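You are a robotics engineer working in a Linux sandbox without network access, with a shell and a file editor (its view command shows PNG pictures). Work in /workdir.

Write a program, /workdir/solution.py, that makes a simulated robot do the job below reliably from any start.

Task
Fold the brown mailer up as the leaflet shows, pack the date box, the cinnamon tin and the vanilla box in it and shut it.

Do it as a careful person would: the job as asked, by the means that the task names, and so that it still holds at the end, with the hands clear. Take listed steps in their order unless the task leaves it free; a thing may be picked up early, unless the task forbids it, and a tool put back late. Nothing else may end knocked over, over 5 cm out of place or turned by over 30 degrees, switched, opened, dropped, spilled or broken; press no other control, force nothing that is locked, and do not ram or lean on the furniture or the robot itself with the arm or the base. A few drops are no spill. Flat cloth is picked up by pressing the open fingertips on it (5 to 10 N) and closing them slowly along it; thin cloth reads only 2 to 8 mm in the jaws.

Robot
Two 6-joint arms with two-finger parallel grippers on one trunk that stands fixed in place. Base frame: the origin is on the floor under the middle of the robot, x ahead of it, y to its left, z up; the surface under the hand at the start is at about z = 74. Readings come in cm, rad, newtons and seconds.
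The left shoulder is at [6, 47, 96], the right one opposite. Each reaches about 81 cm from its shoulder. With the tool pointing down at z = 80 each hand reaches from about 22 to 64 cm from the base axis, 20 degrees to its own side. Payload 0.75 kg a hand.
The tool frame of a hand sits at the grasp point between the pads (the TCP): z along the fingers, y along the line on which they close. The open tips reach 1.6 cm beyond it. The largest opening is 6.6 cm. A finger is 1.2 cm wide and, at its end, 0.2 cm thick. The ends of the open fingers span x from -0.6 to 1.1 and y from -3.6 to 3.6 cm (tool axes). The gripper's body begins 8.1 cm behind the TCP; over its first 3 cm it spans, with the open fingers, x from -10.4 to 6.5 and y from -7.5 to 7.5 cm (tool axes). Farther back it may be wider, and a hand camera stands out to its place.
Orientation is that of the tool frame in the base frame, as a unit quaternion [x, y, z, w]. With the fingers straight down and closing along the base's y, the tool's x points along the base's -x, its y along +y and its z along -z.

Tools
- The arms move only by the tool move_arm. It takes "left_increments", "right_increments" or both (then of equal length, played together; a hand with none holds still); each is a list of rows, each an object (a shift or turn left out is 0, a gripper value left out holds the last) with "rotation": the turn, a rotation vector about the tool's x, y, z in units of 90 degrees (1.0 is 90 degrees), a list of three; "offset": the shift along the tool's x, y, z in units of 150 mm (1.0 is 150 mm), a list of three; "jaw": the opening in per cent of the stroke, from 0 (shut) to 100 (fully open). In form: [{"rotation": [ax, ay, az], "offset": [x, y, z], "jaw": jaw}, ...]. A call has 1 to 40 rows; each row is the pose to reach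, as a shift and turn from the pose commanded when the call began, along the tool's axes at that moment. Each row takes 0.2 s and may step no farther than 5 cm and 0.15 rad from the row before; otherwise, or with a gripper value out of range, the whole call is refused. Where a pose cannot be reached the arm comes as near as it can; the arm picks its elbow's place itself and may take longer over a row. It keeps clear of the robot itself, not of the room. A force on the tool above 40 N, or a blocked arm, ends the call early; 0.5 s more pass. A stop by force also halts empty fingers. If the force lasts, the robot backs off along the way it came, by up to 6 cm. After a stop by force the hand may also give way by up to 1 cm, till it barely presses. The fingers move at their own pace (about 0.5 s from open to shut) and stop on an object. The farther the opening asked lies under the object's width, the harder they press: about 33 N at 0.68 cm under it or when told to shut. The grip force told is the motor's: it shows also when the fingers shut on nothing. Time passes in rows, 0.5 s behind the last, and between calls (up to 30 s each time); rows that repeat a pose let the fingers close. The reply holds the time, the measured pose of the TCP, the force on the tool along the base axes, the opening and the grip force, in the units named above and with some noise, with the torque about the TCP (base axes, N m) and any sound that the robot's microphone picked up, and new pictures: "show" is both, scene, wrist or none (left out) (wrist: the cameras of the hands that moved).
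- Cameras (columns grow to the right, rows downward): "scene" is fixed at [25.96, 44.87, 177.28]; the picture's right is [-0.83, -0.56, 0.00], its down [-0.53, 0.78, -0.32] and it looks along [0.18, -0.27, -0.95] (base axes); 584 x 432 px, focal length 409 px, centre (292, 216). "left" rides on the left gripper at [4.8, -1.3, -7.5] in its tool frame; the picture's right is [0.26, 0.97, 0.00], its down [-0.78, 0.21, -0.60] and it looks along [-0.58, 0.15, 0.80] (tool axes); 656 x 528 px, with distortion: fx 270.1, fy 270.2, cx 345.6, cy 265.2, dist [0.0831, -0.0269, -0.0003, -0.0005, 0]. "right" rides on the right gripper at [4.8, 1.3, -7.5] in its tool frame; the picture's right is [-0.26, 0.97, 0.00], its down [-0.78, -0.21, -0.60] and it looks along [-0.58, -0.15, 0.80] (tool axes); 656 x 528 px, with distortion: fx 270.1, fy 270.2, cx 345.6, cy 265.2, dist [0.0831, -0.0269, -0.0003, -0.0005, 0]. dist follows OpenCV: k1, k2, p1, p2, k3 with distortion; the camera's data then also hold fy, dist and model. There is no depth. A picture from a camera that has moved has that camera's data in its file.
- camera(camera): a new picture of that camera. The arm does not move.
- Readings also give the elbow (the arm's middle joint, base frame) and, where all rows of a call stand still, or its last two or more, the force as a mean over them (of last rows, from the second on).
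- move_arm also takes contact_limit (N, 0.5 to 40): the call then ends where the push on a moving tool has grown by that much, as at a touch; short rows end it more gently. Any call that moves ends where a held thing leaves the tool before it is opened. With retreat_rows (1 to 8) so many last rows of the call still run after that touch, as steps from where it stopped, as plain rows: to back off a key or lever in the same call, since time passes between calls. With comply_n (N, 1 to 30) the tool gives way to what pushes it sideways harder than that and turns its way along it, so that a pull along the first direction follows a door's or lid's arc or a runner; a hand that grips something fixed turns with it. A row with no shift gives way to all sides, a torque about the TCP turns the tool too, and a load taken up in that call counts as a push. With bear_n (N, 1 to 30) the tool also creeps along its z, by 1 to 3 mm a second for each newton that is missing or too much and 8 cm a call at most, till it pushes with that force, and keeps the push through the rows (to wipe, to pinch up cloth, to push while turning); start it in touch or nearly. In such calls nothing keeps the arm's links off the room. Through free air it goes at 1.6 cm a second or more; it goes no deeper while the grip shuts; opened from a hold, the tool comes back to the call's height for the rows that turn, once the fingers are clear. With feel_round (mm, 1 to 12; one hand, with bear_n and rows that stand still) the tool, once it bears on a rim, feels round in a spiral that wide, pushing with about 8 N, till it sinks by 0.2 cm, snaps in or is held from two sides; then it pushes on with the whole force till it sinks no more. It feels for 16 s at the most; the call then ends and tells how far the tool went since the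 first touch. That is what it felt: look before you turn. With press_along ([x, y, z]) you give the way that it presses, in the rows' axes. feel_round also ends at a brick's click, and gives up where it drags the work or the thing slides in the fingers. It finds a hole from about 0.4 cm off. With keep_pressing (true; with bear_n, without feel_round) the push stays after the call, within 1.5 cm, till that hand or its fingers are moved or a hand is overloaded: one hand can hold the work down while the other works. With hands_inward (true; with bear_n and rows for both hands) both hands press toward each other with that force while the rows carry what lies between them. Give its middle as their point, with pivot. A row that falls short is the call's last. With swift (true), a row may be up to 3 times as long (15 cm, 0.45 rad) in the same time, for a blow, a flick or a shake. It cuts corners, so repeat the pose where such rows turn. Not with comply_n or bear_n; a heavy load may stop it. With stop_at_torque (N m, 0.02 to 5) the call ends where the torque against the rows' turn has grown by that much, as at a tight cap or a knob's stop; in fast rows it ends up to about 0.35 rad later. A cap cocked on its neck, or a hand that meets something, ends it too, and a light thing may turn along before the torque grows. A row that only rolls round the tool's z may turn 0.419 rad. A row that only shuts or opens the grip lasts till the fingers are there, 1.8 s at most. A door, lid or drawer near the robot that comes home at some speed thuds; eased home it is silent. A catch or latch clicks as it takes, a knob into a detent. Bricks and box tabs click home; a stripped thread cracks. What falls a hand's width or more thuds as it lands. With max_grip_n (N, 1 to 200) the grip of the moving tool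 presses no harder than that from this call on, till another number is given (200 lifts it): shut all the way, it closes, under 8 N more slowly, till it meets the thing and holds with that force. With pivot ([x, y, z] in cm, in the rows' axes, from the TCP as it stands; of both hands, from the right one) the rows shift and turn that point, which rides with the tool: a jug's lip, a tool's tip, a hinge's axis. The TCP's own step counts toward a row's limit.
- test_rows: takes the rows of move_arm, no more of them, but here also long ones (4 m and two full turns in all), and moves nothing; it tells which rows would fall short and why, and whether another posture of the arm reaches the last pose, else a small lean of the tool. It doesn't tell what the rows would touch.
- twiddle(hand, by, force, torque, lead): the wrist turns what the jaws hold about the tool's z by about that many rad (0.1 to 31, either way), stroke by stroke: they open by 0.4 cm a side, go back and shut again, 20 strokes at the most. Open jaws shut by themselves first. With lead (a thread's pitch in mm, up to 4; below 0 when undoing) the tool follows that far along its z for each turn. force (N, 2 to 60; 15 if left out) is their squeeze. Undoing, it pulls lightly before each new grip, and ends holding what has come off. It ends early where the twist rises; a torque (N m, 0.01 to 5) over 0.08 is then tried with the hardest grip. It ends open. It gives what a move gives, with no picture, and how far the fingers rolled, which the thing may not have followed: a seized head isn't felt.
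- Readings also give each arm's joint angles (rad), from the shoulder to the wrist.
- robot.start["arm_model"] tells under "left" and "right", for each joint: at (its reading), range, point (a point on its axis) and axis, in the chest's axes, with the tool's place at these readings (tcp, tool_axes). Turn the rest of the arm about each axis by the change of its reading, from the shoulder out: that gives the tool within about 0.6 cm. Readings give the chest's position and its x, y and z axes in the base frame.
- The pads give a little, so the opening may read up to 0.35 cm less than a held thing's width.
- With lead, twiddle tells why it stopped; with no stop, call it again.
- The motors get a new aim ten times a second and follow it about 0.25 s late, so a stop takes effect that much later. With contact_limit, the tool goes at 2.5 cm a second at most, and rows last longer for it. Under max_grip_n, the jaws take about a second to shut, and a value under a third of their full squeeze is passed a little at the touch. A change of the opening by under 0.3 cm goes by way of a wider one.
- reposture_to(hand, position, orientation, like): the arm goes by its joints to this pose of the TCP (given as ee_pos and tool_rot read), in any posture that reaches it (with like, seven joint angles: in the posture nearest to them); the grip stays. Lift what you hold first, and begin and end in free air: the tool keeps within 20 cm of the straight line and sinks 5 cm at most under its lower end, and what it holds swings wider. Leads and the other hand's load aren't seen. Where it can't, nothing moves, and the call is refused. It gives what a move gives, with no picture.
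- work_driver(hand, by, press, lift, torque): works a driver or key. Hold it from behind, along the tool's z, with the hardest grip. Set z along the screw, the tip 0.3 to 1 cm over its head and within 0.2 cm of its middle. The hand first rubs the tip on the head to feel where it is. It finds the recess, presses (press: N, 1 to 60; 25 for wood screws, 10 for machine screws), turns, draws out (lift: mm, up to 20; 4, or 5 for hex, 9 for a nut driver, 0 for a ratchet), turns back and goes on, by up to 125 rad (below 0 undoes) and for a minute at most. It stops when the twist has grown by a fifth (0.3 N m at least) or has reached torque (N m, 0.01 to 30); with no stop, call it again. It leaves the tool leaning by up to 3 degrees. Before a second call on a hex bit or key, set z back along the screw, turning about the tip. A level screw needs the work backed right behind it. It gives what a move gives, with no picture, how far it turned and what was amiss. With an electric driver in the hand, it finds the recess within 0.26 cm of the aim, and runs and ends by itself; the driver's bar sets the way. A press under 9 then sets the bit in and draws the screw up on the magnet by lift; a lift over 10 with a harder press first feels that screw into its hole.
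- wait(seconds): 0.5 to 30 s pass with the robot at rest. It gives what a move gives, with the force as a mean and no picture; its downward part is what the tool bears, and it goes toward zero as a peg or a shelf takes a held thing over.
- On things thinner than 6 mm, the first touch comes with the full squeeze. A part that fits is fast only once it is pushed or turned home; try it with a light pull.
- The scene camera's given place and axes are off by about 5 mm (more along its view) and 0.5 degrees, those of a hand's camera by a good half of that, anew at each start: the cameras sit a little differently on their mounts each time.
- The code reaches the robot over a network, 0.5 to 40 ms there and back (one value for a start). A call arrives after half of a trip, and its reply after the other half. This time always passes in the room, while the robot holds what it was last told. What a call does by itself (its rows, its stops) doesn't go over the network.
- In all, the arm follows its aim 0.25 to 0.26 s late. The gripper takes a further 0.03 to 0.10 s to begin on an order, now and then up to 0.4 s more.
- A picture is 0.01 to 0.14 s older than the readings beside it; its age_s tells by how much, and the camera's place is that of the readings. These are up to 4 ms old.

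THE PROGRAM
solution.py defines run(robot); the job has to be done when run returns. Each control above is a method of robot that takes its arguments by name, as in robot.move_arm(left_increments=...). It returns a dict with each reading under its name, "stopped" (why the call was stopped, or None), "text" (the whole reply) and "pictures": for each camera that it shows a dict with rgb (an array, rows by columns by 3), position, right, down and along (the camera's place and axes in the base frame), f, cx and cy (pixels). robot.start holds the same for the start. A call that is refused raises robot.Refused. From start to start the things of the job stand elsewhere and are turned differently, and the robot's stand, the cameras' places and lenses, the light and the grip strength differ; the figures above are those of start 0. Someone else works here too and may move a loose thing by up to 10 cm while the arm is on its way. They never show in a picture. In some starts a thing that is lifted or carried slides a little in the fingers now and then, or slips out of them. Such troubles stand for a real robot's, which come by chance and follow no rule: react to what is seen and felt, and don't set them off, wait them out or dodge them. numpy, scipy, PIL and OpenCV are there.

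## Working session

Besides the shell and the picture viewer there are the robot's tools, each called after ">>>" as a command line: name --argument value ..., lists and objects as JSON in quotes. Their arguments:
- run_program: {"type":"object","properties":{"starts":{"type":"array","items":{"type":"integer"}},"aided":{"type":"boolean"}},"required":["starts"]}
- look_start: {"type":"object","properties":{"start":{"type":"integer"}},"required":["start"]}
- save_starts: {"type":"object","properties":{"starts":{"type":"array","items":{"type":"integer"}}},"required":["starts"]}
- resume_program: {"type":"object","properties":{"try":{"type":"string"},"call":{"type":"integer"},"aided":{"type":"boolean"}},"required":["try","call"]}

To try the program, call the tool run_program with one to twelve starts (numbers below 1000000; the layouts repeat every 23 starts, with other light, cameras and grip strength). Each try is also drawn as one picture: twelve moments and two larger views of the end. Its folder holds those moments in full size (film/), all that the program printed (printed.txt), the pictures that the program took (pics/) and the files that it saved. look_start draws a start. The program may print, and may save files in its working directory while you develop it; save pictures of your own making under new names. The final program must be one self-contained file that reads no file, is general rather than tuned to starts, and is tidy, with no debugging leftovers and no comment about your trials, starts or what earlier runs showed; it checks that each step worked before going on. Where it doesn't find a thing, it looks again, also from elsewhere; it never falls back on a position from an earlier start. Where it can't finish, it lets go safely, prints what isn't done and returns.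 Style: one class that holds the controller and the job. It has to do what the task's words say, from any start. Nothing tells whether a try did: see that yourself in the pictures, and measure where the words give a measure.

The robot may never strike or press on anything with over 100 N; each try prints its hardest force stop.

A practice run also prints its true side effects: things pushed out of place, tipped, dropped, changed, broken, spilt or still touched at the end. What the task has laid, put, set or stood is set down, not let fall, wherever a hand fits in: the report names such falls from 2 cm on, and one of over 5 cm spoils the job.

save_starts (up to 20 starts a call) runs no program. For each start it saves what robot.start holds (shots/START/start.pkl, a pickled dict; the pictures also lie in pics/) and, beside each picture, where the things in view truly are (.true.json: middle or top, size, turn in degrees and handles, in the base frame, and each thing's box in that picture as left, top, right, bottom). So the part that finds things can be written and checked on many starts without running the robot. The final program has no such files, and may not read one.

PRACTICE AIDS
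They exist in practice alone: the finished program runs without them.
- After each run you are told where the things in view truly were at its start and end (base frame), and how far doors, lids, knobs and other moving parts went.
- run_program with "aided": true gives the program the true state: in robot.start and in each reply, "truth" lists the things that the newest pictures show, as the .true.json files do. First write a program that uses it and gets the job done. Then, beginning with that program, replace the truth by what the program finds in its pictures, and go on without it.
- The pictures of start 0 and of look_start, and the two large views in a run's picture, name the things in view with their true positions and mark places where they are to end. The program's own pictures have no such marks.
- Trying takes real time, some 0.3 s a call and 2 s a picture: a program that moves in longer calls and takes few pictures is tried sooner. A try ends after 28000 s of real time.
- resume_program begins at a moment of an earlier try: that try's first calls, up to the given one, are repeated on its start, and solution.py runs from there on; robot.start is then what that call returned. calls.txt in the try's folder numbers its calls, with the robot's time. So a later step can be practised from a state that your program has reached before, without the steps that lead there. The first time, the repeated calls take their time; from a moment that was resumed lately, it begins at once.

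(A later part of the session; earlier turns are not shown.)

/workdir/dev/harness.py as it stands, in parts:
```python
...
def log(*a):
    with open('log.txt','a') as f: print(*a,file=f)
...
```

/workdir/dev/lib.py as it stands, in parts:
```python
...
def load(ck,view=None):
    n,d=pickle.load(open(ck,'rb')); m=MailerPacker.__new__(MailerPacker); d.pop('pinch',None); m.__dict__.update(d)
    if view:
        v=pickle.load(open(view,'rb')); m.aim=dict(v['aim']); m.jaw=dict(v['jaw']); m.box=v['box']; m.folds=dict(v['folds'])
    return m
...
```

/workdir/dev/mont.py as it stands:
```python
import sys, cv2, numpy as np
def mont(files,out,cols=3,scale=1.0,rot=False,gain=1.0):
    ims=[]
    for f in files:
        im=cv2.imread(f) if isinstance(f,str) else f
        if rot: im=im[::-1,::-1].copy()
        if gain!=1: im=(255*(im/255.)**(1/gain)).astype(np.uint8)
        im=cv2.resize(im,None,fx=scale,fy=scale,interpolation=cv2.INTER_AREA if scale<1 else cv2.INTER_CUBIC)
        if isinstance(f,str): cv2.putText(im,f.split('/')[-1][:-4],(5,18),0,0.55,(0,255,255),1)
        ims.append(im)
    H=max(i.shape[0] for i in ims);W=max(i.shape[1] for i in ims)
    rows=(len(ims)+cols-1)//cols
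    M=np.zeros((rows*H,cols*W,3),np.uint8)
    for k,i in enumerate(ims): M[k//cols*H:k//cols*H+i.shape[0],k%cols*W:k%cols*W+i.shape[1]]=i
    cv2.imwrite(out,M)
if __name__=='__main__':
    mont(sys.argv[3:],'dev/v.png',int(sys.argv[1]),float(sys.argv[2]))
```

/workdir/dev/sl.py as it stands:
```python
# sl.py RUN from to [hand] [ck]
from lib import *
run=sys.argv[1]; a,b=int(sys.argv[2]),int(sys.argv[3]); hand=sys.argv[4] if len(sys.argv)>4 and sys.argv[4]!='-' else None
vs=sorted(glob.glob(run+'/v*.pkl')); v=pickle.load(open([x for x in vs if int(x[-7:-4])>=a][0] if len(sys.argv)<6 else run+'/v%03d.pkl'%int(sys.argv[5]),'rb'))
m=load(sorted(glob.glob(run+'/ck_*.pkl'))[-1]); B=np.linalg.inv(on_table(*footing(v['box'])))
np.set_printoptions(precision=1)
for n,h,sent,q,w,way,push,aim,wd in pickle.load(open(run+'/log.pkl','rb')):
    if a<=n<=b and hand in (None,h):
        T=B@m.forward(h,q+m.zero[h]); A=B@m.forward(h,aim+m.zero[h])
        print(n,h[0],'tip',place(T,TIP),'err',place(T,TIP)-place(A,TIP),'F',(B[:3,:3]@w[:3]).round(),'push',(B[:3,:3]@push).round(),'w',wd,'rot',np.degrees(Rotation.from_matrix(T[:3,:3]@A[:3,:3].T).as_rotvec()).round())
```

```bash
cd /workdir; cp -r src src_ctx16a; for s in 69 70 72 73 78 79 80 75 76 77 82; do echo "=== $s"; grep -v "^==\|touch_down\| begin " runs/070_start$s/log.txt | grep -n "raise_front\|fold_ear\|raise_flap\|right_back\|roll\|click\|!!" | cut -c1-200 | head -14; done
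```

```text
=== 69
11:   [149] raise_front (37.9 26.9 -99) moved [-0.2 -0.1  0. ] [0. 0. 1.] back=73 Lbackear=6 Rbackear=-14  ERR [ 0.   0.  -0.2] [2. 0. 0.] Rfrontear -5 not 0
14:   [163] fold_ear (37.0 28.7 -103) moved [0. 0. 0.] [0. 0. 0.] Lbackear=92 Lwing=0
15:   [175] fold_ear (37.0 28.8 -103) moved [-0.1  0.   0. ] [0. 0. 0.] Lfrontear=96 Lwing=0  ERR [0.1 0.  0. ] [0. 0. 0.] Rbackear -18 not -14
16:   [177] raise_flap (36.7 28.7 -103) moved [ 0.1 -0.4 -0.2] [3. 1. 0.]   ERR [-0.1  0.1 -0.5] [4. 1. 0.] front 78 not 83
17:   [188] raise_flap (36.9 28.3 -104) moved [0.5 0.  0. ] [ 0.  0. -1.] Louter=41  ERR [0.1 0.  0. ] [0. 0. 0.] back 87 not 82
18:   [198] right_back (36.7 28.6 -104) moved [-0.2 -0.3  0. ] [0. 0. 1.] back=93
19:   [214] rolled: clicks 0 l tip [-10.   -1.4   3.5] err [ 0.   0.1 -0.1] F [0.2 1.7 0.1] w 0.77
20:   [219] roll_side (36.6 28.7 -102) moved [-0.1 -0.1  0. ] [0. 0. 1.] back=82 Louter=47 Ltop=83 Linner=22  ERR [ 0.1 -0.1 -0.1] [0. 0. 0.] Lfrontear 90 not 96 Linner 72 not 22
21:!! [219] t=382 the left wall locked: the left wall is not locked (lock_side>roll_side)
24:   [235] right_back (36.5 28.9 -101) moved [-0.1 -0.2  0. ] [0. 0. 1.] back=92
26:!! [240] t=421 the left wall locked: stopped in row 5 (left hand): the force on the tool passed its limit at 54 N (the readings (lock_side>roll_side)
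30:!! [250] t=438 the left wall locked: stopped in row 5 (left hand): the force on the tool passed its limit at 44 N (the readings (lock_side>roll_side)
34:!! [261] t=456 the left wall locked: stopped in row 6 (left hand): the force on the tool passed its limit at 55 N (the readings (lock_side>roll_side)
38:!! [271] t=472 the left wall locked: stopped in row 5 (left hand): the force on the tool passed its limit at 46 N (the readings (lock_side>roll_side)
=== 70
11:   [156] raise_front (40.4 21.4 -81) moved [-0.6  0.1  0. ] [0. 0. 0.] back=69 Lbackear=6 Rbackear=-14  ERR [ 0.   0.  -0.5] [4. 0. 0.] front 84 not 91
14:   [172] fold_ear (38.7 22.5 -97) moved [0.3 0.2 0. ] [ 0.  0. -1.] back=83 Lbackear=89 Lwing=1
15:   [184] fold_ear (38.7 22.3 -97) moved [0.1 0.  0. ] [0. 0. 0.] Lfrontear=94 Lwing=-0  ERR [ 0.1 -0.1  0. ] [0. 0. 0.] Rbackear -18 not -14
16:   [186] raise_flap (38.4 22.5 -97) moved [-0.2 -0.4 -0.2] [2. 1. 0.]   ERR [ 0.   0.1 -0.5] [4. 0. 0.] front 77 not 83 Rbackear -18 not -14
17:   [197] raise_flap (38.7 22.5 -97) moved [-0.2  0.   0. ] [0. 0. 0.] Louter=44
18:   [207] right_back (38.5 22.7 -96) moved [-0.2 -0.2  0. ] [0. 0. 1.] back=93
20:   [225] rolled: clicks 0 l tip [-9.9 -1.1  3.7] err [0.2 0.4 0.1] F [-0.1  2.  -1.9] w 0.79
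21:   [230] roll_side (38.8 22.6 -97) moved [0.1 0.3 0. ] [ 0.  0. -1.] back=81 Louter=47 Ltop=87 Linner=16
22:!! [230] t=385 the left wall locked: the left wall is not locked (lock_side>roll_side)
25:   [246] right_back (38.6 22.7 -95) moved [-0.1 -0.3  0. ] [0. 0. 1.] back=91
27:!! [250] t=424 the left wall locked: stopped in row 7 (left hand): the force on the tool passed its limit at 49 N (the readings (lock_side>roll_side)
31:!! [260] t=441 the left wall locked: stopped in row 7 (left hand): the force on the tool passed its limit at 45 N (the readings (lock_side>roll_side)
35:!! [270] t=458 the left wall locked: stopped in row 8 (left hand): the force on the tool passed its limit at 40 N (the readings (lock_side>roll_side)
39:   [294] rolled: clicks 0 l tip [-10.1  -1.6   3.4] err [ 0.  -0.1 -0.2] F [ 1.4  2.8 -0.5] w 0.81
=== 72
11:   [156] raise_front (38.3 21.9 -90) moved [0.  0.2 0. ] [0. 0. 1.] back=72 Lbackear=4 Rbackear=-14
14:   [173] fold_ear (38.2 21.2 -90) moved [0.3 0.  0. ] [ 0.  0. -1.] back=81 Lbackear=90 Lwing=1
15:   [187] fold_ear (38.2 21.2 -90) moved [0. 0. 0.] [0. 0. 0.] Lfrontear=97 Lwing=1
16:   [189] raise_flap (38.2 21.4 -90) moved [-0.2 -0.1  0.1] [1. 2. 0.]   ERR [-0.1  0.1 -0.3] [3. 1. 0.] front 77 not 83
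17:   [200] raise_flap (38.4 20.7 -91) moved [0.5 0.2 0. ] [ 0.  0. -1.] Louter=40
18:   [209] right_back (38.4 20.9 -91) moved [-0.2  0.   0. ] [0. 0. 0.] back=94
19:   [225] rolled: clicks 0 l tip [-10.   -1.1   4. ] err [0.1 0.4 0.4] F [-0.1  3.   6.1] w 0.79
20:   [231] roll_side (38.7 21.0 -91) moved [-0.1  0.3  0. ] [0. 0. 0.] back=82 Louter=54 Ltop=15 Linner=82  ERR [0.1 0.1 0. ] [0. 0. 0.] Lfrontear 90 not 97 Linner 72 not 82
21:!! [231] t=392 the left wall locked: the left wall is not locked (lock_side>roll_side)
24:   [248] right_back (38.4 21.0 -89) moved [ 0.  -0.3  0. ] [0. 0. 2.] back=92
26:!! [252] t=432 the left wall locked: stopped in row 5 (left hand): the force on the tool passed its limit at 43 N (the readings (lock_side>roll_side)
31:!! [270] t=460 the left wall locked: stopped in row 10 (left hand): the force on the tool passed its limit at 45 N (the reading (lock_side>roll_side)
35:!! [284] t=483 the left wall locked: stopped in row 5 (left hand): the force on the tool passed its limit at 44 N (the readings (lock_side>roll_side)
39:!! [294] t=500 the left wall locked: stopped in row 5 (left hand): the force on the tool passed its limit at 44 N (the readings (lock_side>roll_side)
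=== 73
11:   [152] raise_front (36.7 21.5 -101) moved [ 0.  -0.1  0. ] [0. 0. 1.] back=73 Lbackear=4 Rbackear=-18
14:   [169] fold_ear (38.3 21.4 -97) moved [0.  0.2 0. ] [0. 0. 0.] back=80 Lbackear=95 Lwing=0
15:   [181] fold_ear (38.4 21.2 -98) moved [0.2 0.1 0. ] [ 0.  0. -1.] Lfrontear=96 Lwing=0
16:   [183] raise_flap (37.9 20.9 -97) moved [ 0.4 -0.5 -0.2] [1. 0. 1.] 
17:   [194] raise_flap (38.4 20.9 -98) moved [0.3 0.  0. ] [0. 0. 0.] Louter=43
18:   [204] right_back (38.3 21.1 -97) moved [-0.1 -0.1  0. ] [0. 0. 0.] back=92
20:   [222] rolled: clicks 0 l tip [-10.   -1.2   3.8] err [0.1 0.3 0.2] F [ 1.1  1.8 -2.7] w 0.82
21:   [227] roll_side (38.6 21.2 -97) moved [-0.1  0.2  0. ] [0. 0. 0.] back=82 Louter=48 Ltop=86 Linner=19  ERR [ 0.   0.  -0.1] [0. 0. 0.] Lfrontear 90 not 96 Linner 73 not 19
22:!! [227] t=387 the left wall locked: the left wall is not locked (lock_side>roll_side)
25:   [243] right_back (38.3 21.3 -96) moved [-0.1 -0.3  0. ] [0. 0. 1.] back=91
27:!! [247] t=424 the left wall locked: stopped in row 5 (left hand): the force on the tool passed its limit at 46 N (the readings (lock_side>roll_side)
31:!! [257] t=441 the left wall locked: stopped in row 6 (left hand): the force on the tool passed its limit at 45 N (the readings (lock_side>roll_side)
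35:!! [268] t=460 the left wall locked: stopped in row 5 (left hand): the force on the tool passed its limit at 43 N (the readings (lock_side>roll_side)
39:!! [278] t=477 the left wall locked: stopped in row 6 (left hand): the force on the tool passed its limit at 54 N (the readings (lock_side>roll_side)
=== 78
11:!! [135] t=200 the left wall locked: the right hand cannot get to its work (lock_side>raise_front>pinch>begin)
16:!! [179] t=274 the left wall locked: the front is not in the right hand (lock_side>raise_front>pinch>grip)
21:   [233] raise_front (36.5 27.7 -93) moved [-0.4  0.1  0. ] [0. 0. 1.] back=74 Lbackear=4 Rbackear=-12
24:   [247] fold_ear (38.1 28.0 -96) moved [0. 0. 0.] [0. 0. 0.] Lbackear=90 Lwing=0
25:   [260] fold_ear (38.3 28.0 -98) moved [0.  0.2 0. ] [ 0.  0. -2.] Lfrontear=99 Lwing=0
26:   [262] raise_flap (38.4 27.9 -97) moved [ 0.   0.  -0.2] [3. 1. 0.]   ERR [ 0.   0.1 -0.7] [5. 0. 0.] front 77 not 82
27:   [273] raise_flap (38.6 27.8 -98) moved [0.2 0.3 0. ] [0. 0. 0.] Louter=44
28:   [283] right_back (38.4 27.9 -97) moved [-0.1 -0.2  0. ] [0. 0. 1.] back=93
29:   [299] rolled: clicks 0 l tip [-9.8 -0.8  4.2] err [0.3 0.7 0.6] F [0.5 4.2 3.3] w 0.81
30:   [304] roll_side (38.7 27.8 -97) moved [0.1 0.3 0. ] [ 0.  0. -1.] back=81 Louter=52 Ltop=15 Linner=89  ERR [ 0.  -0.1 -0.1] [0. 0. 0.] Lfrontear 90 not 99 Linner 73 not 89
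31:!! [304] t=512 the left wall locked: the left wall is not locked (lock_side>roll_side)
34:   [320] right_back (38.4 27.9 -96) moved [ 0.  -0.2  0. ] [0. 0. 2.] back=91  ERR [ 0.1 -0.1 -0.1] [0. 0. 0.] Lfrontear 90 not 97 Lbackear 87 not 93
36:!! [324] t=551 the left wall locked: stopped in row 6 (left hand): the force on the tool passed its limit at 46 N (the readings (lock_side>roll_side)
40:!! [334] t=568 the left wall locked: stopped in row 5 (left hand): the force on the tool passed its limit at 42 N (the readings (lock_side>roll_side)
=== 79
12:   [156] raise_front (38.4 22.2 -86) moved [-0.1  0.2  0. ] [0. 0. 1.] back=74 Lbackear=5 Rbackear=-15
15:   [170] fold_ear (38.9 22.7 -97) moved [0.2 0.2 0. ] [ 0.  0. -1.] back=82 Lbackear=91 Lwing=9
16:   [182] fold_ear (39.1 22.4 -99) moved [0.3 0.2 0. ] [ 0.  0. -1.] Lfrontear=96 Lwing=7
17:   [184] raise_flap (38.2 22.6 -97) moved [ 0.  -0.9 -0.6] [4. 0. 1.]   ERR [ 0.   0.1 -0.6] [5. 0. 0.] front 78 not 82
18:   [195] raise_flap (38.4 22.4 -98) moved [ 0.1 -0.7  0. ] [0. 0. 1.] Louter=44
19:   [205] right_back (38.5 22.6 -98) moved [-0.2  0.   0. ] [0. 0. 0.] back=93
21:!! [216] t=373 the left wall locked: stopped in row 3 (left hand): the force on the tool passed its limit at 40 N (the readings (lock_side>roll_side)
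24:   [233] right_back (38.3 22.6 -97) moved [ 0.  -0.3  0. ] [0. 0. 1.] back=73
25:!! [233] t=402 the left wall locked: the back wall is not upright (lock_side>right_back)
28:   [249] right_back (38.3 22.6 -97) moved [0. 0. 0.] [0. 0. 0.] back=73  ERR [ 0.  -0.1 -0.1] [0. 0. 1.] Lfrontear 96 not 110
29:!! [249] t=429 the left wall locked: the back wall is not upright (lock_side>right_back)
32:   [265] right_back (38.4 22.7 -97) moved [0. 0. 0.] [0. 0. 0.] back=73  ERR [0. 0. 0.] [0. 0. 0.] Lfrontear 96 not 110
33:!! [265] t=458 the left wall locked: the back wall is not upright (lock_side>right_back)
36:   [281] right_back (38.3 22.6 -97) moved [0.1 0.  0. ] [0. 0. 0.] back=73  ERR [ 0.1 -0.1 -0.1] [0. 0. 0.] Lfrontear 96 not 109
=== 80
11:   [157] raise_front (40.6 23.5 -84) moved [-0.2  0.4  0. ] [ 0.  0. -1.] back=69 Lbackear=3 Rbackear=-13  ERR [ 0.  -0.1 -0.5] [4. 0. 0.] front 83 not 91
14:   [174] fold_ear (38.7 23.6 -90) moved [0.2 0.  0. ] [ 0.  0. -1.] back=80 Lbackear=91 Lwing=-1  ERR [ 0.1 -0.2 -0.1] [0. 0. 0.] Rbackear -19 not -13
15:   [188] fold_ear (38.7 23.6 -90) moved [0. 0. 0.] [0. 0. 0.] Lfrontear=98 Lwing=1  ERR [ 0.  -0.2 -0.1] [0. 0. 0.] Rbackear -19 not -13
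16:   [190] raise_flap (38.2 24.3 -89) moved [-0.7 -0.6  0.1] [1. 2. 1.]   ERR [-0.2  0.1 -0.8] [6. 1. 0.] front 74 not 82
17:   [201] raise_flap (38.4 23.5 -90) moved [ 0.1 -0.3  0. ] [0. 0. 0.] Louter=43  ERR [ 0.1 -0.1 -0.1] [0. 0. 0.] Rbackear -18 not -13
18:   [211] right_back (38.3 23.6 -89) moved [-0.1 -0.1  0. ] [0. 0. 1.] back=93  ERR [ 0.2 -0.1 -0.1] [0. 0. 0.] Rbackear -18 not -13
19:   [227] rolled: clicks 0 l tip [-9.9 -1.2  3.9] err [0.2 0.3 0.3] F [1.2 3.1 2.5] w 0.89
20:   [232] roll_side (38.6 23.6 -90) moved [0.1 0.3 0. ] [0. 0. 0.] back=81 Louter=57 Ltop=-18 Linner=112  ERR [ 0.  -0.2  0. ] [0. 0. 1.] Lfrontear 90 not 98 Rbackear -18 not -13
21:!! [232] t=392 the left wall locked: the left wall is not locked (lock_side>roll_side)
24:   [248] right_back (38.3 23.6 -88) moved [-0.1 -0.3  0. ] [0. 0. 2.] back=92
26:!! [252] t=429 the left wall locked: stopped in row 6 (left hand): the force on the tool passed its limit at 49 N (the readings (lock_side>roll_side)
30:!! [262] t=446 the left wall locked: stopped in row 7 (left hand): the force on the tool passed its limit at 46 N (the readings (lock_side>roll_side)
34:!! [272] t=464 the left wall locked: stopped in row 6 (left hand): the force on the tool passed its limit at 46 N (the readings (lock_side>roll_side)
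38:!! [282] t=480 the left wall locked: stopped in row 7 (left hand): the force on the tool passed its limit at 54 N (the readings (lock_side>roll_side)
=== 75
11:   [151] raise_front (37.5 22.8 -92) moved [0.1 0.  0. ] [0. 0. 1.] back=75 Lbackear=4 Rbackear=-16
14:   [167] fold_ear (38.2 23.0 -96) moved [0.  0.1 0. ] [0. 0. 0.] back=83 Lbackear=92 Lwing=8
15:   [181] fold_ear (38.4 22.9 -98) moved [0.1 0.2 0. ] [ 0.  0. -1.] Lfrontear=101 Lwing=7
16:   [183] raise_flap (38.2 22.6 -98) moved [ 0.3 -0.2 -0.3] [3. 0. 0.]   ERR [ 0.1  0.1 -0.9] [ 5. -1.  0.] front 77 not 83
17:   [194] raise_flap (38.7 22.4 -100) moved [0.5 0.4 0. ] [ 0.  0. -2.] back=87 Louter=42
18:   [205] heard: click, click
19:   [206] rolled: clicks 2 l tip [-10.1  -1.2   3.7] err [-0.   0.3  0.1] F [-0.2  4.4 -0.8] w 0.84
20:   [212] roll_side (38.7 22.6 -99) moved [-0.2  0.   0. ] [0. 0. 1.] Louter=90 Ltop=85 Linner=99  ERR [-0.1 -0.2 -0.1] [0. 0. 0.] Lfrontear 90 not 101
23:   [248] fold_ear (34.7 18.3 64) moved [0. 0. 0.] [0. 0. 0.] Rbackear=94 Rwing=1
24:   [257] fold_ear (34.7 18.3 64) moved [0. 0. 0.] [0. 0. 0.] Rfrontear=92 Rwing=-0
25:   [259] raise_flap (35.0 18.3 64) moved [ 0.2 -0.4  0. ] [ 3. -2.  0.] 
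26:   [270] raise_flap (34.3 18.1 64) moved [-0.3  0.3  0. ] [0. 0. 0.] Router=42
27:   [281] heard: click, click
28:   [282] rolled: clicks 2 l tip [10.1 -1.7  3.8] err [ 0.  -0.2  0.2] F [-0.9 -2.9  2.3] w 0.86
=== 76
11:   [152] raise_front (34.1 22.3 -101) moved [0. 0. 0.] [0. 0. 2.] back=74 Lbackear=5 Rbackear=-11  ERR [ 0.   0.  -0.2] [1. 0. 0.] Rfrontear -8 not 0 Rbackear -16 not -11 Router 8 not 0
15:   [166] fold_ear (36.6 28.9 -98) moved [-0.1  0.   0. ] [0. 0. 0.] back=81 Lbackear=92 Lwing=2  ERR [-0.1 -0.1 -0.1] [0. 0. 0.] Rbackear -20 not -11
16:   [180] fold_ear (36.6 28.9 -98) moved [0. 0. 0.] [0. 0. 0.] Lfrontear=99 Lwing=2  ERR [-0.1 -0.1 -0.1] [0. 0. 0.] Rbackear -20 not -11
17:   [182] raise_flap (36.8 28.7 -98) moved [ 0.1  0.1 -0.1] [3. 1. 1.]   ERR [-0.1  0.1 -0.4] [3. 1. 0.] Rbackear -18 not -11
18:   [193] raise_flap (37.0 28.4 -98) moved [0.4 0.4 0. ] [0. 0. 0.] Louter=44  ERR [ 0.  -0.1 -0.1] [0. 0. 0.] Rbackear -20 not -11
19:   [202] heard: click, click
20:   [203] rolled: clicks 2 l tip [-10.2  -1.3   3.8] err [-0.2  0.2  0.2] F [-1.3  2.2  2.6] w 0.84
21:   [209] roll_side (37.0 28.5 -98) moved [-0.1  0.   0. ] [0. 0. 0.] Louter=91 Ltop=74 Linner=104  ERR [ 0.  -0.1 -0.1] [0. 0. 0.] Lfrontear 90 not 99 Rbackear -20 not -11
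24:   [244] fold_ear (34.9 18.2 64) moved [0. 0. 0.] [0. 0. 0.] Rbackear=94 Rwing=1
25:   [253] fold_ear (34.9 18.2 64) moved [0. 0. 0.] [0. 0. 0.] Rfrontear=96 Rwing=1
26:   [255] raise_flap (35.4 18.4 64) moved [ 0.4 -0.5 -0.2] [ 3. -1.  0.]   ERR [ 0.4  0.1 -0.8] [-1. -1.  0.] 
27:   [266] raise_flap (34.7 18.2 64) moved [-0.1  0.2  0. ] [0. 0. 1.] Router=45
28:   [276] heard: click, click
29:   [277] rolled: clicks 2 l tip [10.1 -1.6  3.7] err [ 0.  -0.1  0.1] F [ 0.2 -3.4  2.8] w 0.83
=== 77
11:   [154] raise_front (41.7 21.2 -75) moved [-0.4  0.   0. ] [0. 0. 1.] back=76 Lbackear=4 Rbackear=-16
14:   [170] fold_ear (39.2 22.2 -98) moved [0.3 0.2 0. ] [ 0.  0. -1.] back=83 Lbackear=89 Lwing=9
15:   [182] fold_ear (39.2 22.2 -98) moved [0. 0. 0.] [0. 0. 0.] Lfrontear=94 Lwing=8
16:   [184] raise_flap (38.7 22.2 -98) moved [ 0.2 -0.6 -0.2] [1. 0. 0.] 
17:   [195] raise_flap (39.1 22.0 -99) moved [ 0.2 -0.1  0. ] [ 0.  0. -1.] Louter=42
18:   [205] heard: click, click
19:   [206] rolled: clicks 2 l tip [-10.3  -1.1   3.7] err [-0.2  0.4  0.1] F [-0.6  2.6  2. ] w 0.87
20:   [212] roll_side (39.1 22.2 -99) moved [-0.2  0.   0. ] [0. 0. 0.] Louter=90 Ltop=80 Linner=99
23:   [248] fold_ear (34.9 18.1 64) moved [0. 0. 0.] [0. 0. 0.] Rbackear=94 Rwing=2
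24:   [257] fold_ear (35.0 18.1 64) moved [0. 0. 0.] [0. 0. 0.] Rfrontear=93 Rwing=2
25:   [259] raise_flap (35.2 18.4 64) moved [ 0.4 -0.2 -0.1] [ 3. -1.  0.]   ERR [ 0.3  0.  -0.8] [-1. -1.  0.] 
26:   [270] raise_flap (35.0 18.1 64) moved [0. 0. 0.] [0. 0. 0.] Router=44
27:   [280] heard: click, click
28:   [281] rolled: clicks 2 l tip [10.2 -1.7  3.7] err [ 0.2 -0.2  0.1] F [ 0.5 -2.7  2.5] w 0.84
=== 82
11:   [150] raise_front (36.8 22.1 -95) moved [-0.2 -0.1  0. ] [0. 0. 0.] back=71 Lbackear=1 Rbackear=-16  ERR [ 0.1 -0.2 -0.4] [3. 0. 0.] front 84 not 91
14:   [164] fold_ear (38.6 22.8 -91) moved [0.1 0.1 0. ] [ 0.  0. -1.] back=82 Lbackear=91 Lwing=0
15:   [178] fold_ear (38.6 22.8 -91) moved [0. 0. 0.] [0. 0. 0.] Lfrontear=101 Lwing=-1  ERR [-0.1 -0.1  0. ] [0. 0. 0.] Lfrontear 95 not 101
16:   [180] raise_flap (38.4 23.1 -91) moved [-0.3 -0.3  0. ] [1. 1. 0.]   ERR [-0.2  0.1 -0.7] [4. 0. 0.] front 75 not 83 Lfrontear 95 not 101
17:   [191] raise_flap (38.8 22.5 -91) moved [0.3 0.2 0. ] [0. 0. 0.] Louter=44  ERR [-0.1 -0.1 -0.1] [0. 0. 1.] Lfrontear 95 not 101
19:   [204] heard: click, click
20:   [205] rolled: clicks 2 l tip [-10.1  -1.1   4. ] err [0.  0.4 0.4] F [-0.1  3.4 -1.3] w 0.86
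21:   [211] roll_side (38.9 22.5 -91) moved [0.  0.1 0. ] [0. 0. 0.] Louter=89 Ltop=85 Linner=100  ERR [ 0.  -0.2  0. ] [0. 0. 1.] Lfrontear 90 not 101
24:   [247] fold_ear (35.1 18.0 63) moved [-0.1  0.1  0. ] [0. 0. 0.] Rbackear=92 Rwing=1
25:   [256] fold_ear (34.8 18.0 63) moved [-0.1  0.2  0. ] [0. 0. 0.] Rfrontear=95 Rwing=-0
26:   [258] raise_flap (35.0 18.0 63) moved [ 0.1 -0.2 -0.1] [ 3. -2. -1.] 
27:   [270] raise_flap (34.6 17.8 64) moved [-0.3  0.1  0. ] [0. 0. 1.] Router=43
29:   [287] heard: click, click
30:   [288] rolled: clicks 0 l tip [10.3 -2.   3.9] err [ 0.2 -0.5  0.3] F [ 0.3 -2.4 -3.8] w 0.87
```

```bash
cd /workdir/dev; cat > t40.py <<'EOF'
import glob,pickle,re,sys
for run in sorted(glob.glob('../runs/0[5-9]*')):
    try: L=open(run+'/log.txt').read()
    except: continue
    for mm in re.finditer(r'\[(\d+)\] rolled: clicks (\d)',L):
        n=int(mm[1]); vs=sorted(glob.glob(run+'/v*.pkl'))
        pre=[v for v in vs if int(v[-7:-4])<n]; post=[v for v in vs if int(v[-7:-4])>n]
        if not pre or not post: continue
        a=pickle.load(open(pre[-1],'rb')); b=pickle.load(open(post[0],'rb'))
        side='right' if a['locked'] else 'left'
        def g(d,k):
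            k='brown mailer '+k
            return '%.0f%s'%(d['truth'][k]['now'],'' if k in d['new'] else '?') if k in d['truth'] else '-'
        print(run[8:],n,side,'clicks',mm[2],'| pre front',g(a,'front wall'),'back',g(a,'back wall'),'est %.0f'%a['folds']['back'],'ears',g(a,side+' front ear'),g(a,side+' back ear'),'| post front',g(b,'front wall'),'back',g(b,'back wall'),'outer',g(b,side+' outer wall'),'inner',g(b,side+' inner wall'))
EOF
python3 t40.py
```

```text
059_start16 190 left clicks 2 | pre front 91 back 83 est 82 ears 94 90 | post front 90 back 84 outer 90? inner 101
059_start21 221 left clicks 2 | pre front 90 back 84 est 81 ears 94 90 | post front 90 back 86 outer 90? inner 99
059_start21 296 right clicks 2 | pre front 89 back 86 est 86 ears 89 92 | post front 89 back 86 outer 90? inner 99
059_start5 178 left clicks 2 | pre front 90 back 82 est 82 ears 100 90 | post front 90 back 85 outer 90? inner 101
059_start5 254 right clicks 2 | pre front 88 back 85 est 86 ears 93 90 | post front 89 back 86 outer 90? inner 99
061_start0 264 left clicks 0 | pre front 90 back 77 est 74 ears 95 91 | post front 90 back 82 outer 51? inner 72
061_start0 289 left clicks 0 | pre front 90 back 82 est 83 ears 90 87? | post front 87 back 90 outer 28? inner 60?
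061_start21 283 left clicks 0 | pre front 90 back 78 est 73 ears 93 90 | post front 90 back 82 outer 52? inner 72
061_start5 358 left clicks 0 | pre front 90 back 78 est 76 ears 96 90 | post front 89 back 82 outer 51? inner 72
061_start7 312 left clicks 0 | pre front 90 back 76 est 75 ears 95 90 | post front 89 back 82 outer 52? inner 73
061_start7 338 left clicks 0 | pre front 89 back 82 est 82 ears 90 87? | post front 88 back 82 outer 5? inner 71?
062_start50 268 left clicks 0 | pre front 89 back 92 est 93 ears 95 90 | post front 89 back 82 outer 51? inner 72
063_start23 195 left clicks 2 | pre front 89 back 86 est 82 ears 94 88 | post front 89 back 86 outer 90? inner 99
063_start28 210 left clicks 2 | pre front 91 back 84 est 82 ears 95 89 | post front 90 back 85 outer 90? inner 100
063_start28 285 right clicks 2 | pre front 89 back 85 est 86 ears 90 93 | post front 88 back 86 outer 90? inner 99
063_start50 222 left clicks 0 | pre front 90 back 92 est 88 ears 92 88 | post front 90 back 81 outer 56? inner 74
063_start50 263 left clicks 0 | pre front 90 back 86 est 88 ears 90 84? | post front 89 back 82 outer 54? inner 74
063_start50 303 left clicks 0 | pre front 89 back 84 est 88 ears 90 83? | post front 89 back 83 outer 54? inner 74
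070_start69 214 left clicks 0 | pre front 89 back 92 est 88 ears 95 92 | post front 90 back 82 outer 51? inner 72
070_start70 225 left clicks 0 | pre front 90 back 92 est 88 ears 95 88 | post front 89 back 82 outer 51? inner 72?
070_start70 294 left clicks 0 | pre front 89 back 90 est 90 ears 95 88 | post front 89 back 88 outer 52? inner 73?
070_start72 225 left clicks 0 | pre front 91 back 92 est 88 ears 95 90 | post front 90 back 82 outer 51? inner 72
070_start73 222 left clicks 0 | pre front 90 back 92 est 88 ears 97 91 | post front 89 back 82 outer 51? inner 73
070_start75 206 left clicks 2 | pre front 90 back 86 est 82 ears 99 89 | post front 90 back 86 outer 90? inner 99
070_start75 282 right clicks 2 | pre front 88 back 86 est 85 ears 90 93 | post front 88 back 86 outer 90? inner 100
070_start76 203 left clicks 2 | pre front 90 back 85 est 81 ears 97 90 | post front 90 back 86 outer 90? inner 100
070_start76 277 right clicks 2 | pre front 88 back 86 est 85 ears 92 92 | post front 88 back 86 outer 90? inner 98
070_start77 206 left clicks 2 | pre front 90 back 86 est 83 ears 93 89 | post front 90 back 86 outer 90? inner 99
070_start77 281 right clicks 2 | pre front 89 back 86 est 85 ears 92 92 | post front 89 back 86 outer 90? inner 99
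070_start78 299 left clicks 0 | pre front 90 back 92 est 88 ears 98 90? | post front 89 back 82 outer 51? inner 73
070_start80 227 left clicks 0 | pre front 90 back 92 est 88 ears 94 89 | post front 89 back 81 outer 51? inner 71?
070_start82 205 left clicks 2 | pre front 91 back 83 est 82 ears 95 89 | post front 90 back 85 outer 90? inner 100
070_start82 288 right clicks 0 | pre front 87 back 85 est 85 ears 93 90 | post front 87 back 86 outer 90? inner 99
```

```bash
cd /workdir/dev; export OMP_NUM_THREADS=1; python3 sl.py ../runs/070_start72 200 226 left | cut -c1-170; echo; python3 sl.py ../runs/070_start75 194 207 left | cut -c1-170; ls ../runs/070_start72; cat lib.py
```

```text
201 l tip [-38.9  -6.4  26.2] err [-0.1  0.1  0.2] F [-1.  0. -1.] push [0. 0. 0.] w 0.0 rot [0. 0. 0.]
204 l tip [-10.3   6.   12.2] err [-0.1 -0.  -0.3] F [-1.  5.  0.] push [ 0. -1. -0.] w 0.0 rot [-0.  0.  0.]
206 l tip [-10.4   5.9  12.2] err [-0.1 -0.1 -0.3] F [-1.  0.  1.] push [0. 0. 0.] w 0.0 rot [-0.  0.  0.]
207 l tip [-14.4   9.5  17. ] err [-0.  0.  0.] F [ 1. -4.  1.] push [0. 0. 0.] w 0.0 rot [0. 0. 0.]
210 l tip [-38.8  -6.5  26. ] err [ 0. -0.  0.] F [-0.  2.  1.] push [0. 0. 0.] w 0.0 rot [-0. -0. -0.]
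213 l tip [-14.5  -1.1  12.8] err [0.4 0.1 0.2] F [-1. -2.  1.] push [ 2. -0.  0.] w 6.55 rot [ 0. -1. -0.]
214 l tip [-8.3 -1.1  4.7] err [0.3 0.2 0.3] F [ 1. -1.  6.] push [0. 0. 0.] w 4.45 rot [ 0. -1. -0.]
215 l tip [-8.7 -1.   4.5] err [0.5 0.2 1. ] F [-0. -5. 18.] push [0. 0. 0.] w 3.17 rot [ 1. -1. -0.]
216 l tip [-8.6 -1.   4.5] err [0.8 0.2 0.9] F [ 1. -5. 16.] push [0. 0. 0.] w 3.1 rot [ 1. -1. -0.]
217 l tip [-8.8 -1.   4.6] err [1.  0.2 1. ] F [ 2. -6. 17.] push [0. 0. 0.] w 2.73 rot [ 1. -1. -1.]
218 l tip [-9.  -0.9  4.4] err [0.7 0.3 0.8] F [-1. -8. 18.] push [0. 0. 0.] w 2.58 rot [ 1. -1.  1.]
219 l tip [-9.2 -0.9  4.3] err [0.6 0.3 0.8] F [-3. -9. 18.] push [0. 0. 0.] w 2.45 rot [ 1. -1.  1.]
220 l tip [-9.5 -0.9  4.2] err [0.3 0.3 0.8] F [-3. -8. 18.] push [0. 0. 0.] w 2.44 rot [ 1. -1.  1.]
221 l tip [-9.2 -0.9  4.2] err [0.5 0.3 0.7] F [ 1. -1. 11.] push [0. 0. 0.] w 2.61 rot [ 1. -1. -0.]
222 l tip [-9.2 -0.9  4.3] err [0.5 0.3 0.7] F [2. 0. 6.] push [0. 0. 0.] w 1.98 rot [ 1. -1. -0.]
223 l tip [-9.4 -0.9  4.3] err [0.3 0.3 0.7] F [1. 2. 6.] push [0. 0. 0.] w 1.54 rot [ 1. -1. -0.]
224 l tip [-10.   -0.9   4.1] err [-0.2  0.4  0.6] F [-7. -8. 16.] push [0. 0. 0.] w 1.28 rot [ 1. -0.  1.]
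225 l tip [-9.7 -0.9  4. ] err [0.1 0.4 0.4] F [-0.  3.  6.] push [0. 0. 0.] w 0.79 rot [ 1. -0. -1.]
226 l tip [-9.7 -0.8  4. ] err [0.1 0.4 0.4] F [1. 2. 5.] push [0. 0. 0.] w 0.79 rot [ 1. -0. -1.]

195 l tip [-36.  -11.4  26. ] err [-0.1 -0.1  0. ] F [-1.  0.  2.] push [0. 0. 0.] w 0.01 rot [0. 0. 0.]
198 l tip [-14.3  -0.5  12.7] err [ 0.4 -0.   0.1] F [-1. -0. -1.] push [ 2. -0.  0.] w 6.57 rot [ 0. -0. -0.]
199 l tip [-8.2 -0.6  4.6] err [0.2 0.2 0.2] F [1. 0. 3.] push [0. 0. 0.] w 4.41 rot [ 0. -0. -0.]
200 l tip [-9.  -0.5  3.8] err [0.  0.2 0.3] F [1. 2. 3.] push [0. 0. 0.] w 2.12 rot [ 0. -0.  0.]
201 l tip [-9.1 -0.5  3.8] err [0.2 0.3 0.2] F [ 2.  3. -0.] push [0. 0. 0.] w 1.97 rot [ 1. -1.  0.]
202 l tip [-9.3 -0.5  3.9] err [0.3 0.2 0.3] F [3. 2. 2.] push [0. 0. 0.] w 1.48 rot [ 0. -0. -0.]
203 l tip [-9.3 -0.5  4. ] err [0.3 0.2 0.5] F [-1. -6.  9.] push [0. 0. 0.] w 1.57 rot [ 0. -1.  1.]
204 l tip [-9.8 -0.5  4. ] err [-0.2  0.2  0.5] F [-3. -4.  9.] push [0. 0. 0.] w 1.13 rot [ 0. -0.  1.]
205 l tip [-9.9 -0.4  3.9] err [-0.3  0.3  0.4] F [-4. -4.  9.] push [0. 0. 0.] w 1.5 rot [ 1. -0.  1.]
206 l tip [-9.7 -0.5  3.7] err [-0.   0.3  0.1] F [ 0.  4. -1.] push [0. 0. 0.] w 0.84 rot [ 1.  0. -0.]
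207 l tip [-9.6 -0.5  3.8] err [0.  0.3 0.2] F [-0.  3. -1.] push [0. 0. 0.] w 0.84 rot [ 1. -0. -0.]
calls.txt
ck_f231.pkl
ck_f252.pkl
ck_f270.pkl
ck_f284.pkl
ck_f294.pkl
ck_s1.pkl
ck_s2.pkl
film
film.png
log.pkl
log.txt
pics
printed.txt
solution.py
v010.pkl
v016.pkl
v020.pkl
v023.pkl
v026.pkl
v030.pkl
v035.pkl
v041.pkl
v043.pkl
v045.pkl
v048.pkl
v051.pkl
v053.pkl
v058.pkl
v061.pkl
v062.pkl
v063.pkl
v067.pkl
v074.pkl
v094.pkl
v108.pkl
v123.pkl
v131.pkl
v137.pkl
v141.pkl
v143.pkl
v156.pkl
v158.pkl
v161.pkl
v173.pkl
v187.pkl
v189.pkl
v200.pkl
v209.pkl
v231.pkl
v235.pkl
v237.pkl
v248.pkl
v257.pkl
v259.pkl
v262.pkl
v277.pkl
v279.pkl
v288.pkl
v290.pkl
import sys,pickle,json,glob,time,os
import numpy as np
np.set_printoptions(precision=2,suppress=True,linewidth=200)
SRC=''.join(open(f).read() for f in sorted(glob.glob('/workdir/src/p[0-8]*.py')))
exec(compile(SRC,'src','exec'))
sys.path.insert(0,'/workdir/dev')
from mont import mont
class Fake:
    def __init__(s,i):
        s.start=pickle.load(open(f'/workdir/shots/{i}/start.pkl','rb')); s.pics=dict(s.start['pictures'])
        s.truth={t['name']:t for c in ('left','right','scene') for t in json.load(open(glob.glob(f'/workdir/shots/{i}/pics/*{c}.true.json')[0]))['things']}
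    def camera(s,camera): return {'pictures':{camera:s.pics[camera]}}
def yaw_of(T): return np.degrees(np.arctan2(T[1,0],T[0,0]))

def load(ck,view=None):
    n,d=pickle.load(open(ck,'rb')); m=MailerPacker.__new__(MailerPacker); d.pop('pinch',None); m.__dict__.update(d)
    if view:
        v=pickle.load(open(view,'rb')); m.aim=dict(v['aim']); m.jaw=dict(v['jaw']); m.box=v['box']; m.folds=dict(v['folds'])
    return m
def why(m,hand,plans,things=None,n=12):
    things=m.surroundings(hand) if things is None else things
    k=0
    for plan in plans:
        path,jaws,states=zip(*plan['steps']); touch=plan.get('touch',()); rest=[x for x in PANELS if x not in touch]
        for q in ([plan['from']] if 'from' in plan else m.postures(hand,path[0])):
            ch=m.track(hand,q,path,99,9)[1:]; lw=m.leeway(ch)
            if lw<0.03:
                if lw>-0.6: L=np.minimum(ch-LOW,HIGH-ch); i,j=np.unravel_index(L.argmin(),L.shape); print('  lee %.2f step %d joint %d swing %.2f'%(lw,i,j,np.abs(np.diff(ch,axis=0)).max(initial=0)))
                continue
            c=[m.clearance(hand,q,j,np.vstack([things,m.card_points(f,rest)]),m.card_points(f,touch)) for q,j,f in zip(ch,jaws,states)]
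            print('z',path[-1][:3,2],'lee %.2f'%lw,'clear',np.round(c,1)); k+=1
        if k>=n: break
def layout(i):
    f=Fake(i); m=MailerPacker(f); t=f.truth; b=t.get('brown mailer') or t.get('brown mailer inside')
    m.box=on_table(*b['centre'][:2],np.radians(b['yaw'])); b=t.get('goods board')
    if b is None:
        c=t['cinnamon tin']; b=dict(centre=c['centre'],yaw=c['yaw'])
    g=np.array([(x,y,z) for x in np.linspace(-9.5,9.5,11) for y in np.linspace(-12.5,12.5,13) for z in (0.15,1.6) if z>1 or abs(x)>9 or abs(y)>12]+[(x,y,3.2) for x in np.linspace(-6,6,7) for y in np.linspace(-10.5,10.5,11)])
    m.clutter=balls(place(on_table(*b['centre'][:2],np.radians(b['yaw'])),g)); m.fixtures=pickle.load(open('/workdir/dev/fix.pkl','rb'))[i]; m.clutter=np.vstack([m.clutter,m.fixtures]); return m
def where(B): return '(%.0f %.0f %.0f)'%(*B[:2,3],yaw_of(B))
def showlog(run,ck,a,b,tip=TIP,hand=None,box=None):
    m=load(ck); B=np.linalg.inv(m.box if box is None else box)
    for n,h,sent,q,w,way,push,aim in pickle.load(open(run+'/log.pkl','rb')):
        if a<=n<=b and hand in (None,h):
            T=B@m.forward(h,q+m.zero[h]); A=B@m.forward(h,aim+m.zero[h])
            print(n,h[0],'tip',place(T,tip),'aim',place(A,tip),'F',(B[:3,:3]@w[:3]).round(1),'push',(B[:3,:3]@push).round(1),'y',T[:3,1].round(1))
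class Dry(MailerPacker):
    """offline stand-in: plays nothing, the arm is where it is aimed"""
    def play(s,orders,options):
        for h in orders: s.sent[h]=orders[h][-1][0]
    def swing(s,h,g): s.aim[h]=g; s.sent[h]=s.forward(h,g)
    def joints(s,h): return s.aim[h] if hasattr(s,'aim') else MailerPacker.joints(s,h)
    def rep(s,h,tag='',tip=None): print('rep',h,tag)
    def see(s,tag='',cam=''): pass
    def observe(s,tag='',cam=''): print('observe',tag)
    def ck(s,n): print('ck',n)
    note=rep
class Mute:
    Refused=KeyError
    def wait(s,**k): pass
def dry(exp,ck,view=None,prep=None):
    m=load(ck,view); m.__class__=Dry; m.robot=Mute(); g=dict(globals()); exec(open(exp).read(),g)
    if prep: prep(m)
    g['experiment'](m); return m
def culprit(m,hand,plan,things=None):
    """nearest thing per step"""
    things=m.surroundings(hand) if things is None else things
    path,jaws,states=zip(*plan['steps']); touch=plan.get('touch',())
    ch=max((m.track(hand,q,path,99,9)[1:] for q in m.postures(hand,path[0])),key=m.leeway); out=[]
    for q,j,s in zip(ch,jaws,states):
        c={n:(m.clearance(hand,q,j,NOTHING,m.card_points(s,[n])) if n in touch else m.clearance(hand,q,j,m.card_points(s,[n]),balls(np.array([[500,0,0]])))) for n in PANELS}
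        c['things']=m.clearance(hand,q,j,things,balls(np.array([[500,0,0]]))); c['none']=m.clearance(hand,q,j,NOTHING,balls(np.array([[500,0,0]])))-1e-6
        n=min(c,key=c.get); out.append('%s %.1f'%(n.replace('left ','L').replace('right ','R'),c[n]))
    return 'lee %.2f '%m.leeway(ch)+' | '.join(out)
def margin_of(m,hand,plan,things=None,floor=-9):
    things=m.surroundings(hand) if things is None else things
    path,jaws,states=zip(*plan['steps']); touch=plan.get('touch',()); rest=[x for x in PANELS if x not in touch]
    ch=max((m.track(hand,q,path,99,9)[1:] for q in m.postures(hand,path[0])),key=m.leeway); lw=m.leeway(ch)
    if lw<0.03: return -9,lw
    w=9
    for q,j,f in list(zip(ch,jaws,states))[::-1]:
        w=min(w,m.clearance(hand,q,j,np.vstack([things,m.card_points(f,rest)]),m.card_points(f,touch)))
        if w<floor: break
    return w,lw
Dry.ang=lambda s,*a:''
Dry.heard=lambda s,x:2
def truth_of(v): return pickle.load(open(v,'rb'))['truth']

class Walk(Dry):
    """offline walk through the whole job"""
    def observe(s,*a,**k):
        if not k.get('aloft'): s.box=on_table(*footing(s.box))
    def confirm(s): pass
    def observe_lid(s): pass

    def note(s,*a): pass
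    def bear(s,*a): pass
    def plough(s,h,plan,f): s.aim[h]=plan['chain'][-1]; s.sent[h]=s.forward(h,s.aim[h]); s.move(h,shift(-2.5*plan['ways'][0]+UP)@s.aimed(h)); return 3.6
    def grip(s,h,n): s.held[h]=n
    def fit_good(s,n,f,sp): s.reply=dict(s.reply,right_width=GOODS[n][1]); return f
    def find_goods(s):
        for n in GOODS:
            t=s.truth[n]; s.goods[n]=shift((0,0,t['foot_top_z'][0]-TABLE))@on_table(*t['centre'][:2],np.radians(t['yaw']))
def walker(i):
    m=layout(i); m.truth=Fake(i).truth; m.__class__=Walk; m.robot=Mute()
    for h in HANDS: m.park(h)
    return m
def walk(i,upto=99,m=None,start=1):
    import traceback
    m=m or walker(i); o='%2d %s'%(i,where(m.box))
    for k,(name,f) in list(enumerate(m.stages()))[start:upto]:
        t0=time.time()
        try: f(); o+=' | %s %.0fs'%(where(m.box) if k in(1,2,3,6) else k,time.time()-t0)
        except Exception as e:
            tb=traceback.extract_tb(sys.exc_info()[2]); o+=' FAIL %s: %r at %s'%(name,e,'>'.join('%s:%d'%(t.name,t.lineno) for t in tb[1:] if t.name!='<lambda>')); break
    print(o,flush=True); return m
def resumed(ck):
    m=load(ck); m.__class__=Walk; m.robot=Mute(); m.truth=pickle.load(open(sorted(glob.glob(os.path.dirname(ck)+'/v*.pkl'))[-1],'rb'))['truth']; return m
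```

```bash
cd /workdir/dev; cat build.py; sed -n 1,30p ../src/p2_see.py; sed -n 195,212p ../runs/070_start72/calls.txt | cut -c1-150; ls -la mkck.py 2>/dev/null
```

```text
import sys,glob,pickle,base64,zlib,os
# usage: build.py experiment.py [checkpoint.pkl]   |   build.py final
os.chdir('/workdir')
src=''.join(open(f).read() for f in sorted(glob.glob('src/p[0-8]*.py')))
if sys.argv[1]=='final': out=''.join(l for l in src.splitlines(True) if 'self.note(' not in l)+open('src/p9_run.py').read()
else:
    ck=''
    if len(sys.argv)>2:
        b=open(sys.argv[2],'rb').read(); ck=base64.b64encode(zlib.compress(b)).decode(); print('resume: try',os.path.dirname(sys.argv[2]),'call',pickle.loads(b)[0])
    out=src+open('dev/harness.py').read()+open(sys.argv[1]).read()+'\nCK=%r\n'%ck
compile(out,'solution.py','exec'); open('solution.py','w').write(out)
    # ----------------------------------------------------------------------------------------- seeing

    def look(self, camera):
        """A new picture, with its camera's calibrated pose."""
        view = dict(self.robot.camera(camera=camera)["pictures"][camera], camera=camera)
        view["given"] = pose(np.c_[view["right"], view["down"], view["along"]], view["position"])
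        if camera in HANDS:
            view["readings"] = self.joints(camera) - self.zero[camera]
            view["given"] = np.linalg.inv(self.forward(camera, view["readings"])) @ view["given"]
        view["log"] = np.log(cv2.GaussianBlur(view["rgb"].astype(np.float32), (0, 0), 0.7) + 4)
        return self.posed(view)

    def posed(self, view):
        camera = view["camera"]
        frame = view["given"] @ nudge(self.mount[camera])
        if camera in HANDS:
            frame = self.forward(camera, view["readings"] + self.zero[camera]) @ frame
        return dict(view, pose=frame)

    @staticmethod
    def card_shade(view, brown_spots):
        """An image in which card is higher than the table, and the mask of where it is one or the other."""
        red, green, blue = np.moveaxis(view["log"], -1, 0)
        hue, warmth = 0.7 * (green - blue) - (red - green), red - blue
        pixels = project(view, brown_spots)
        values = np.array([sample(image, pixels, 0) for image in (hue, warmth, green)])
        usual = np.median(values[:, (values[1] > 0.15) & (values[2] > 3.9)], axis=1)
        brown = (np.abs(hue - usual[0]) < 0.17) & (np.abs(warmth - usual[1]) < 0.27) & (green > usual[2] - 0.8)
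        return hue + 0.12 * green, brown

195 326.0 s move_arm
196 332.5 s wait
197 335.1 s move_arm
198 336.6 s move_arm
199 338.2 s reposture_to
200 338.2 s camera
201 340.3 s move_arm
202 341.7 s reposture_to
203 343.1 s reposture_to
204 346.4 s move_arm
205 351.9 s wait
206 352.6 s move_arm
207 354.1 s move_arm
208 356.0 s reposture_to
209 356.0 s camera
210 357.8 s move_arm
211 359.1 s reposture_to
212 360.4 s reposture_to
```

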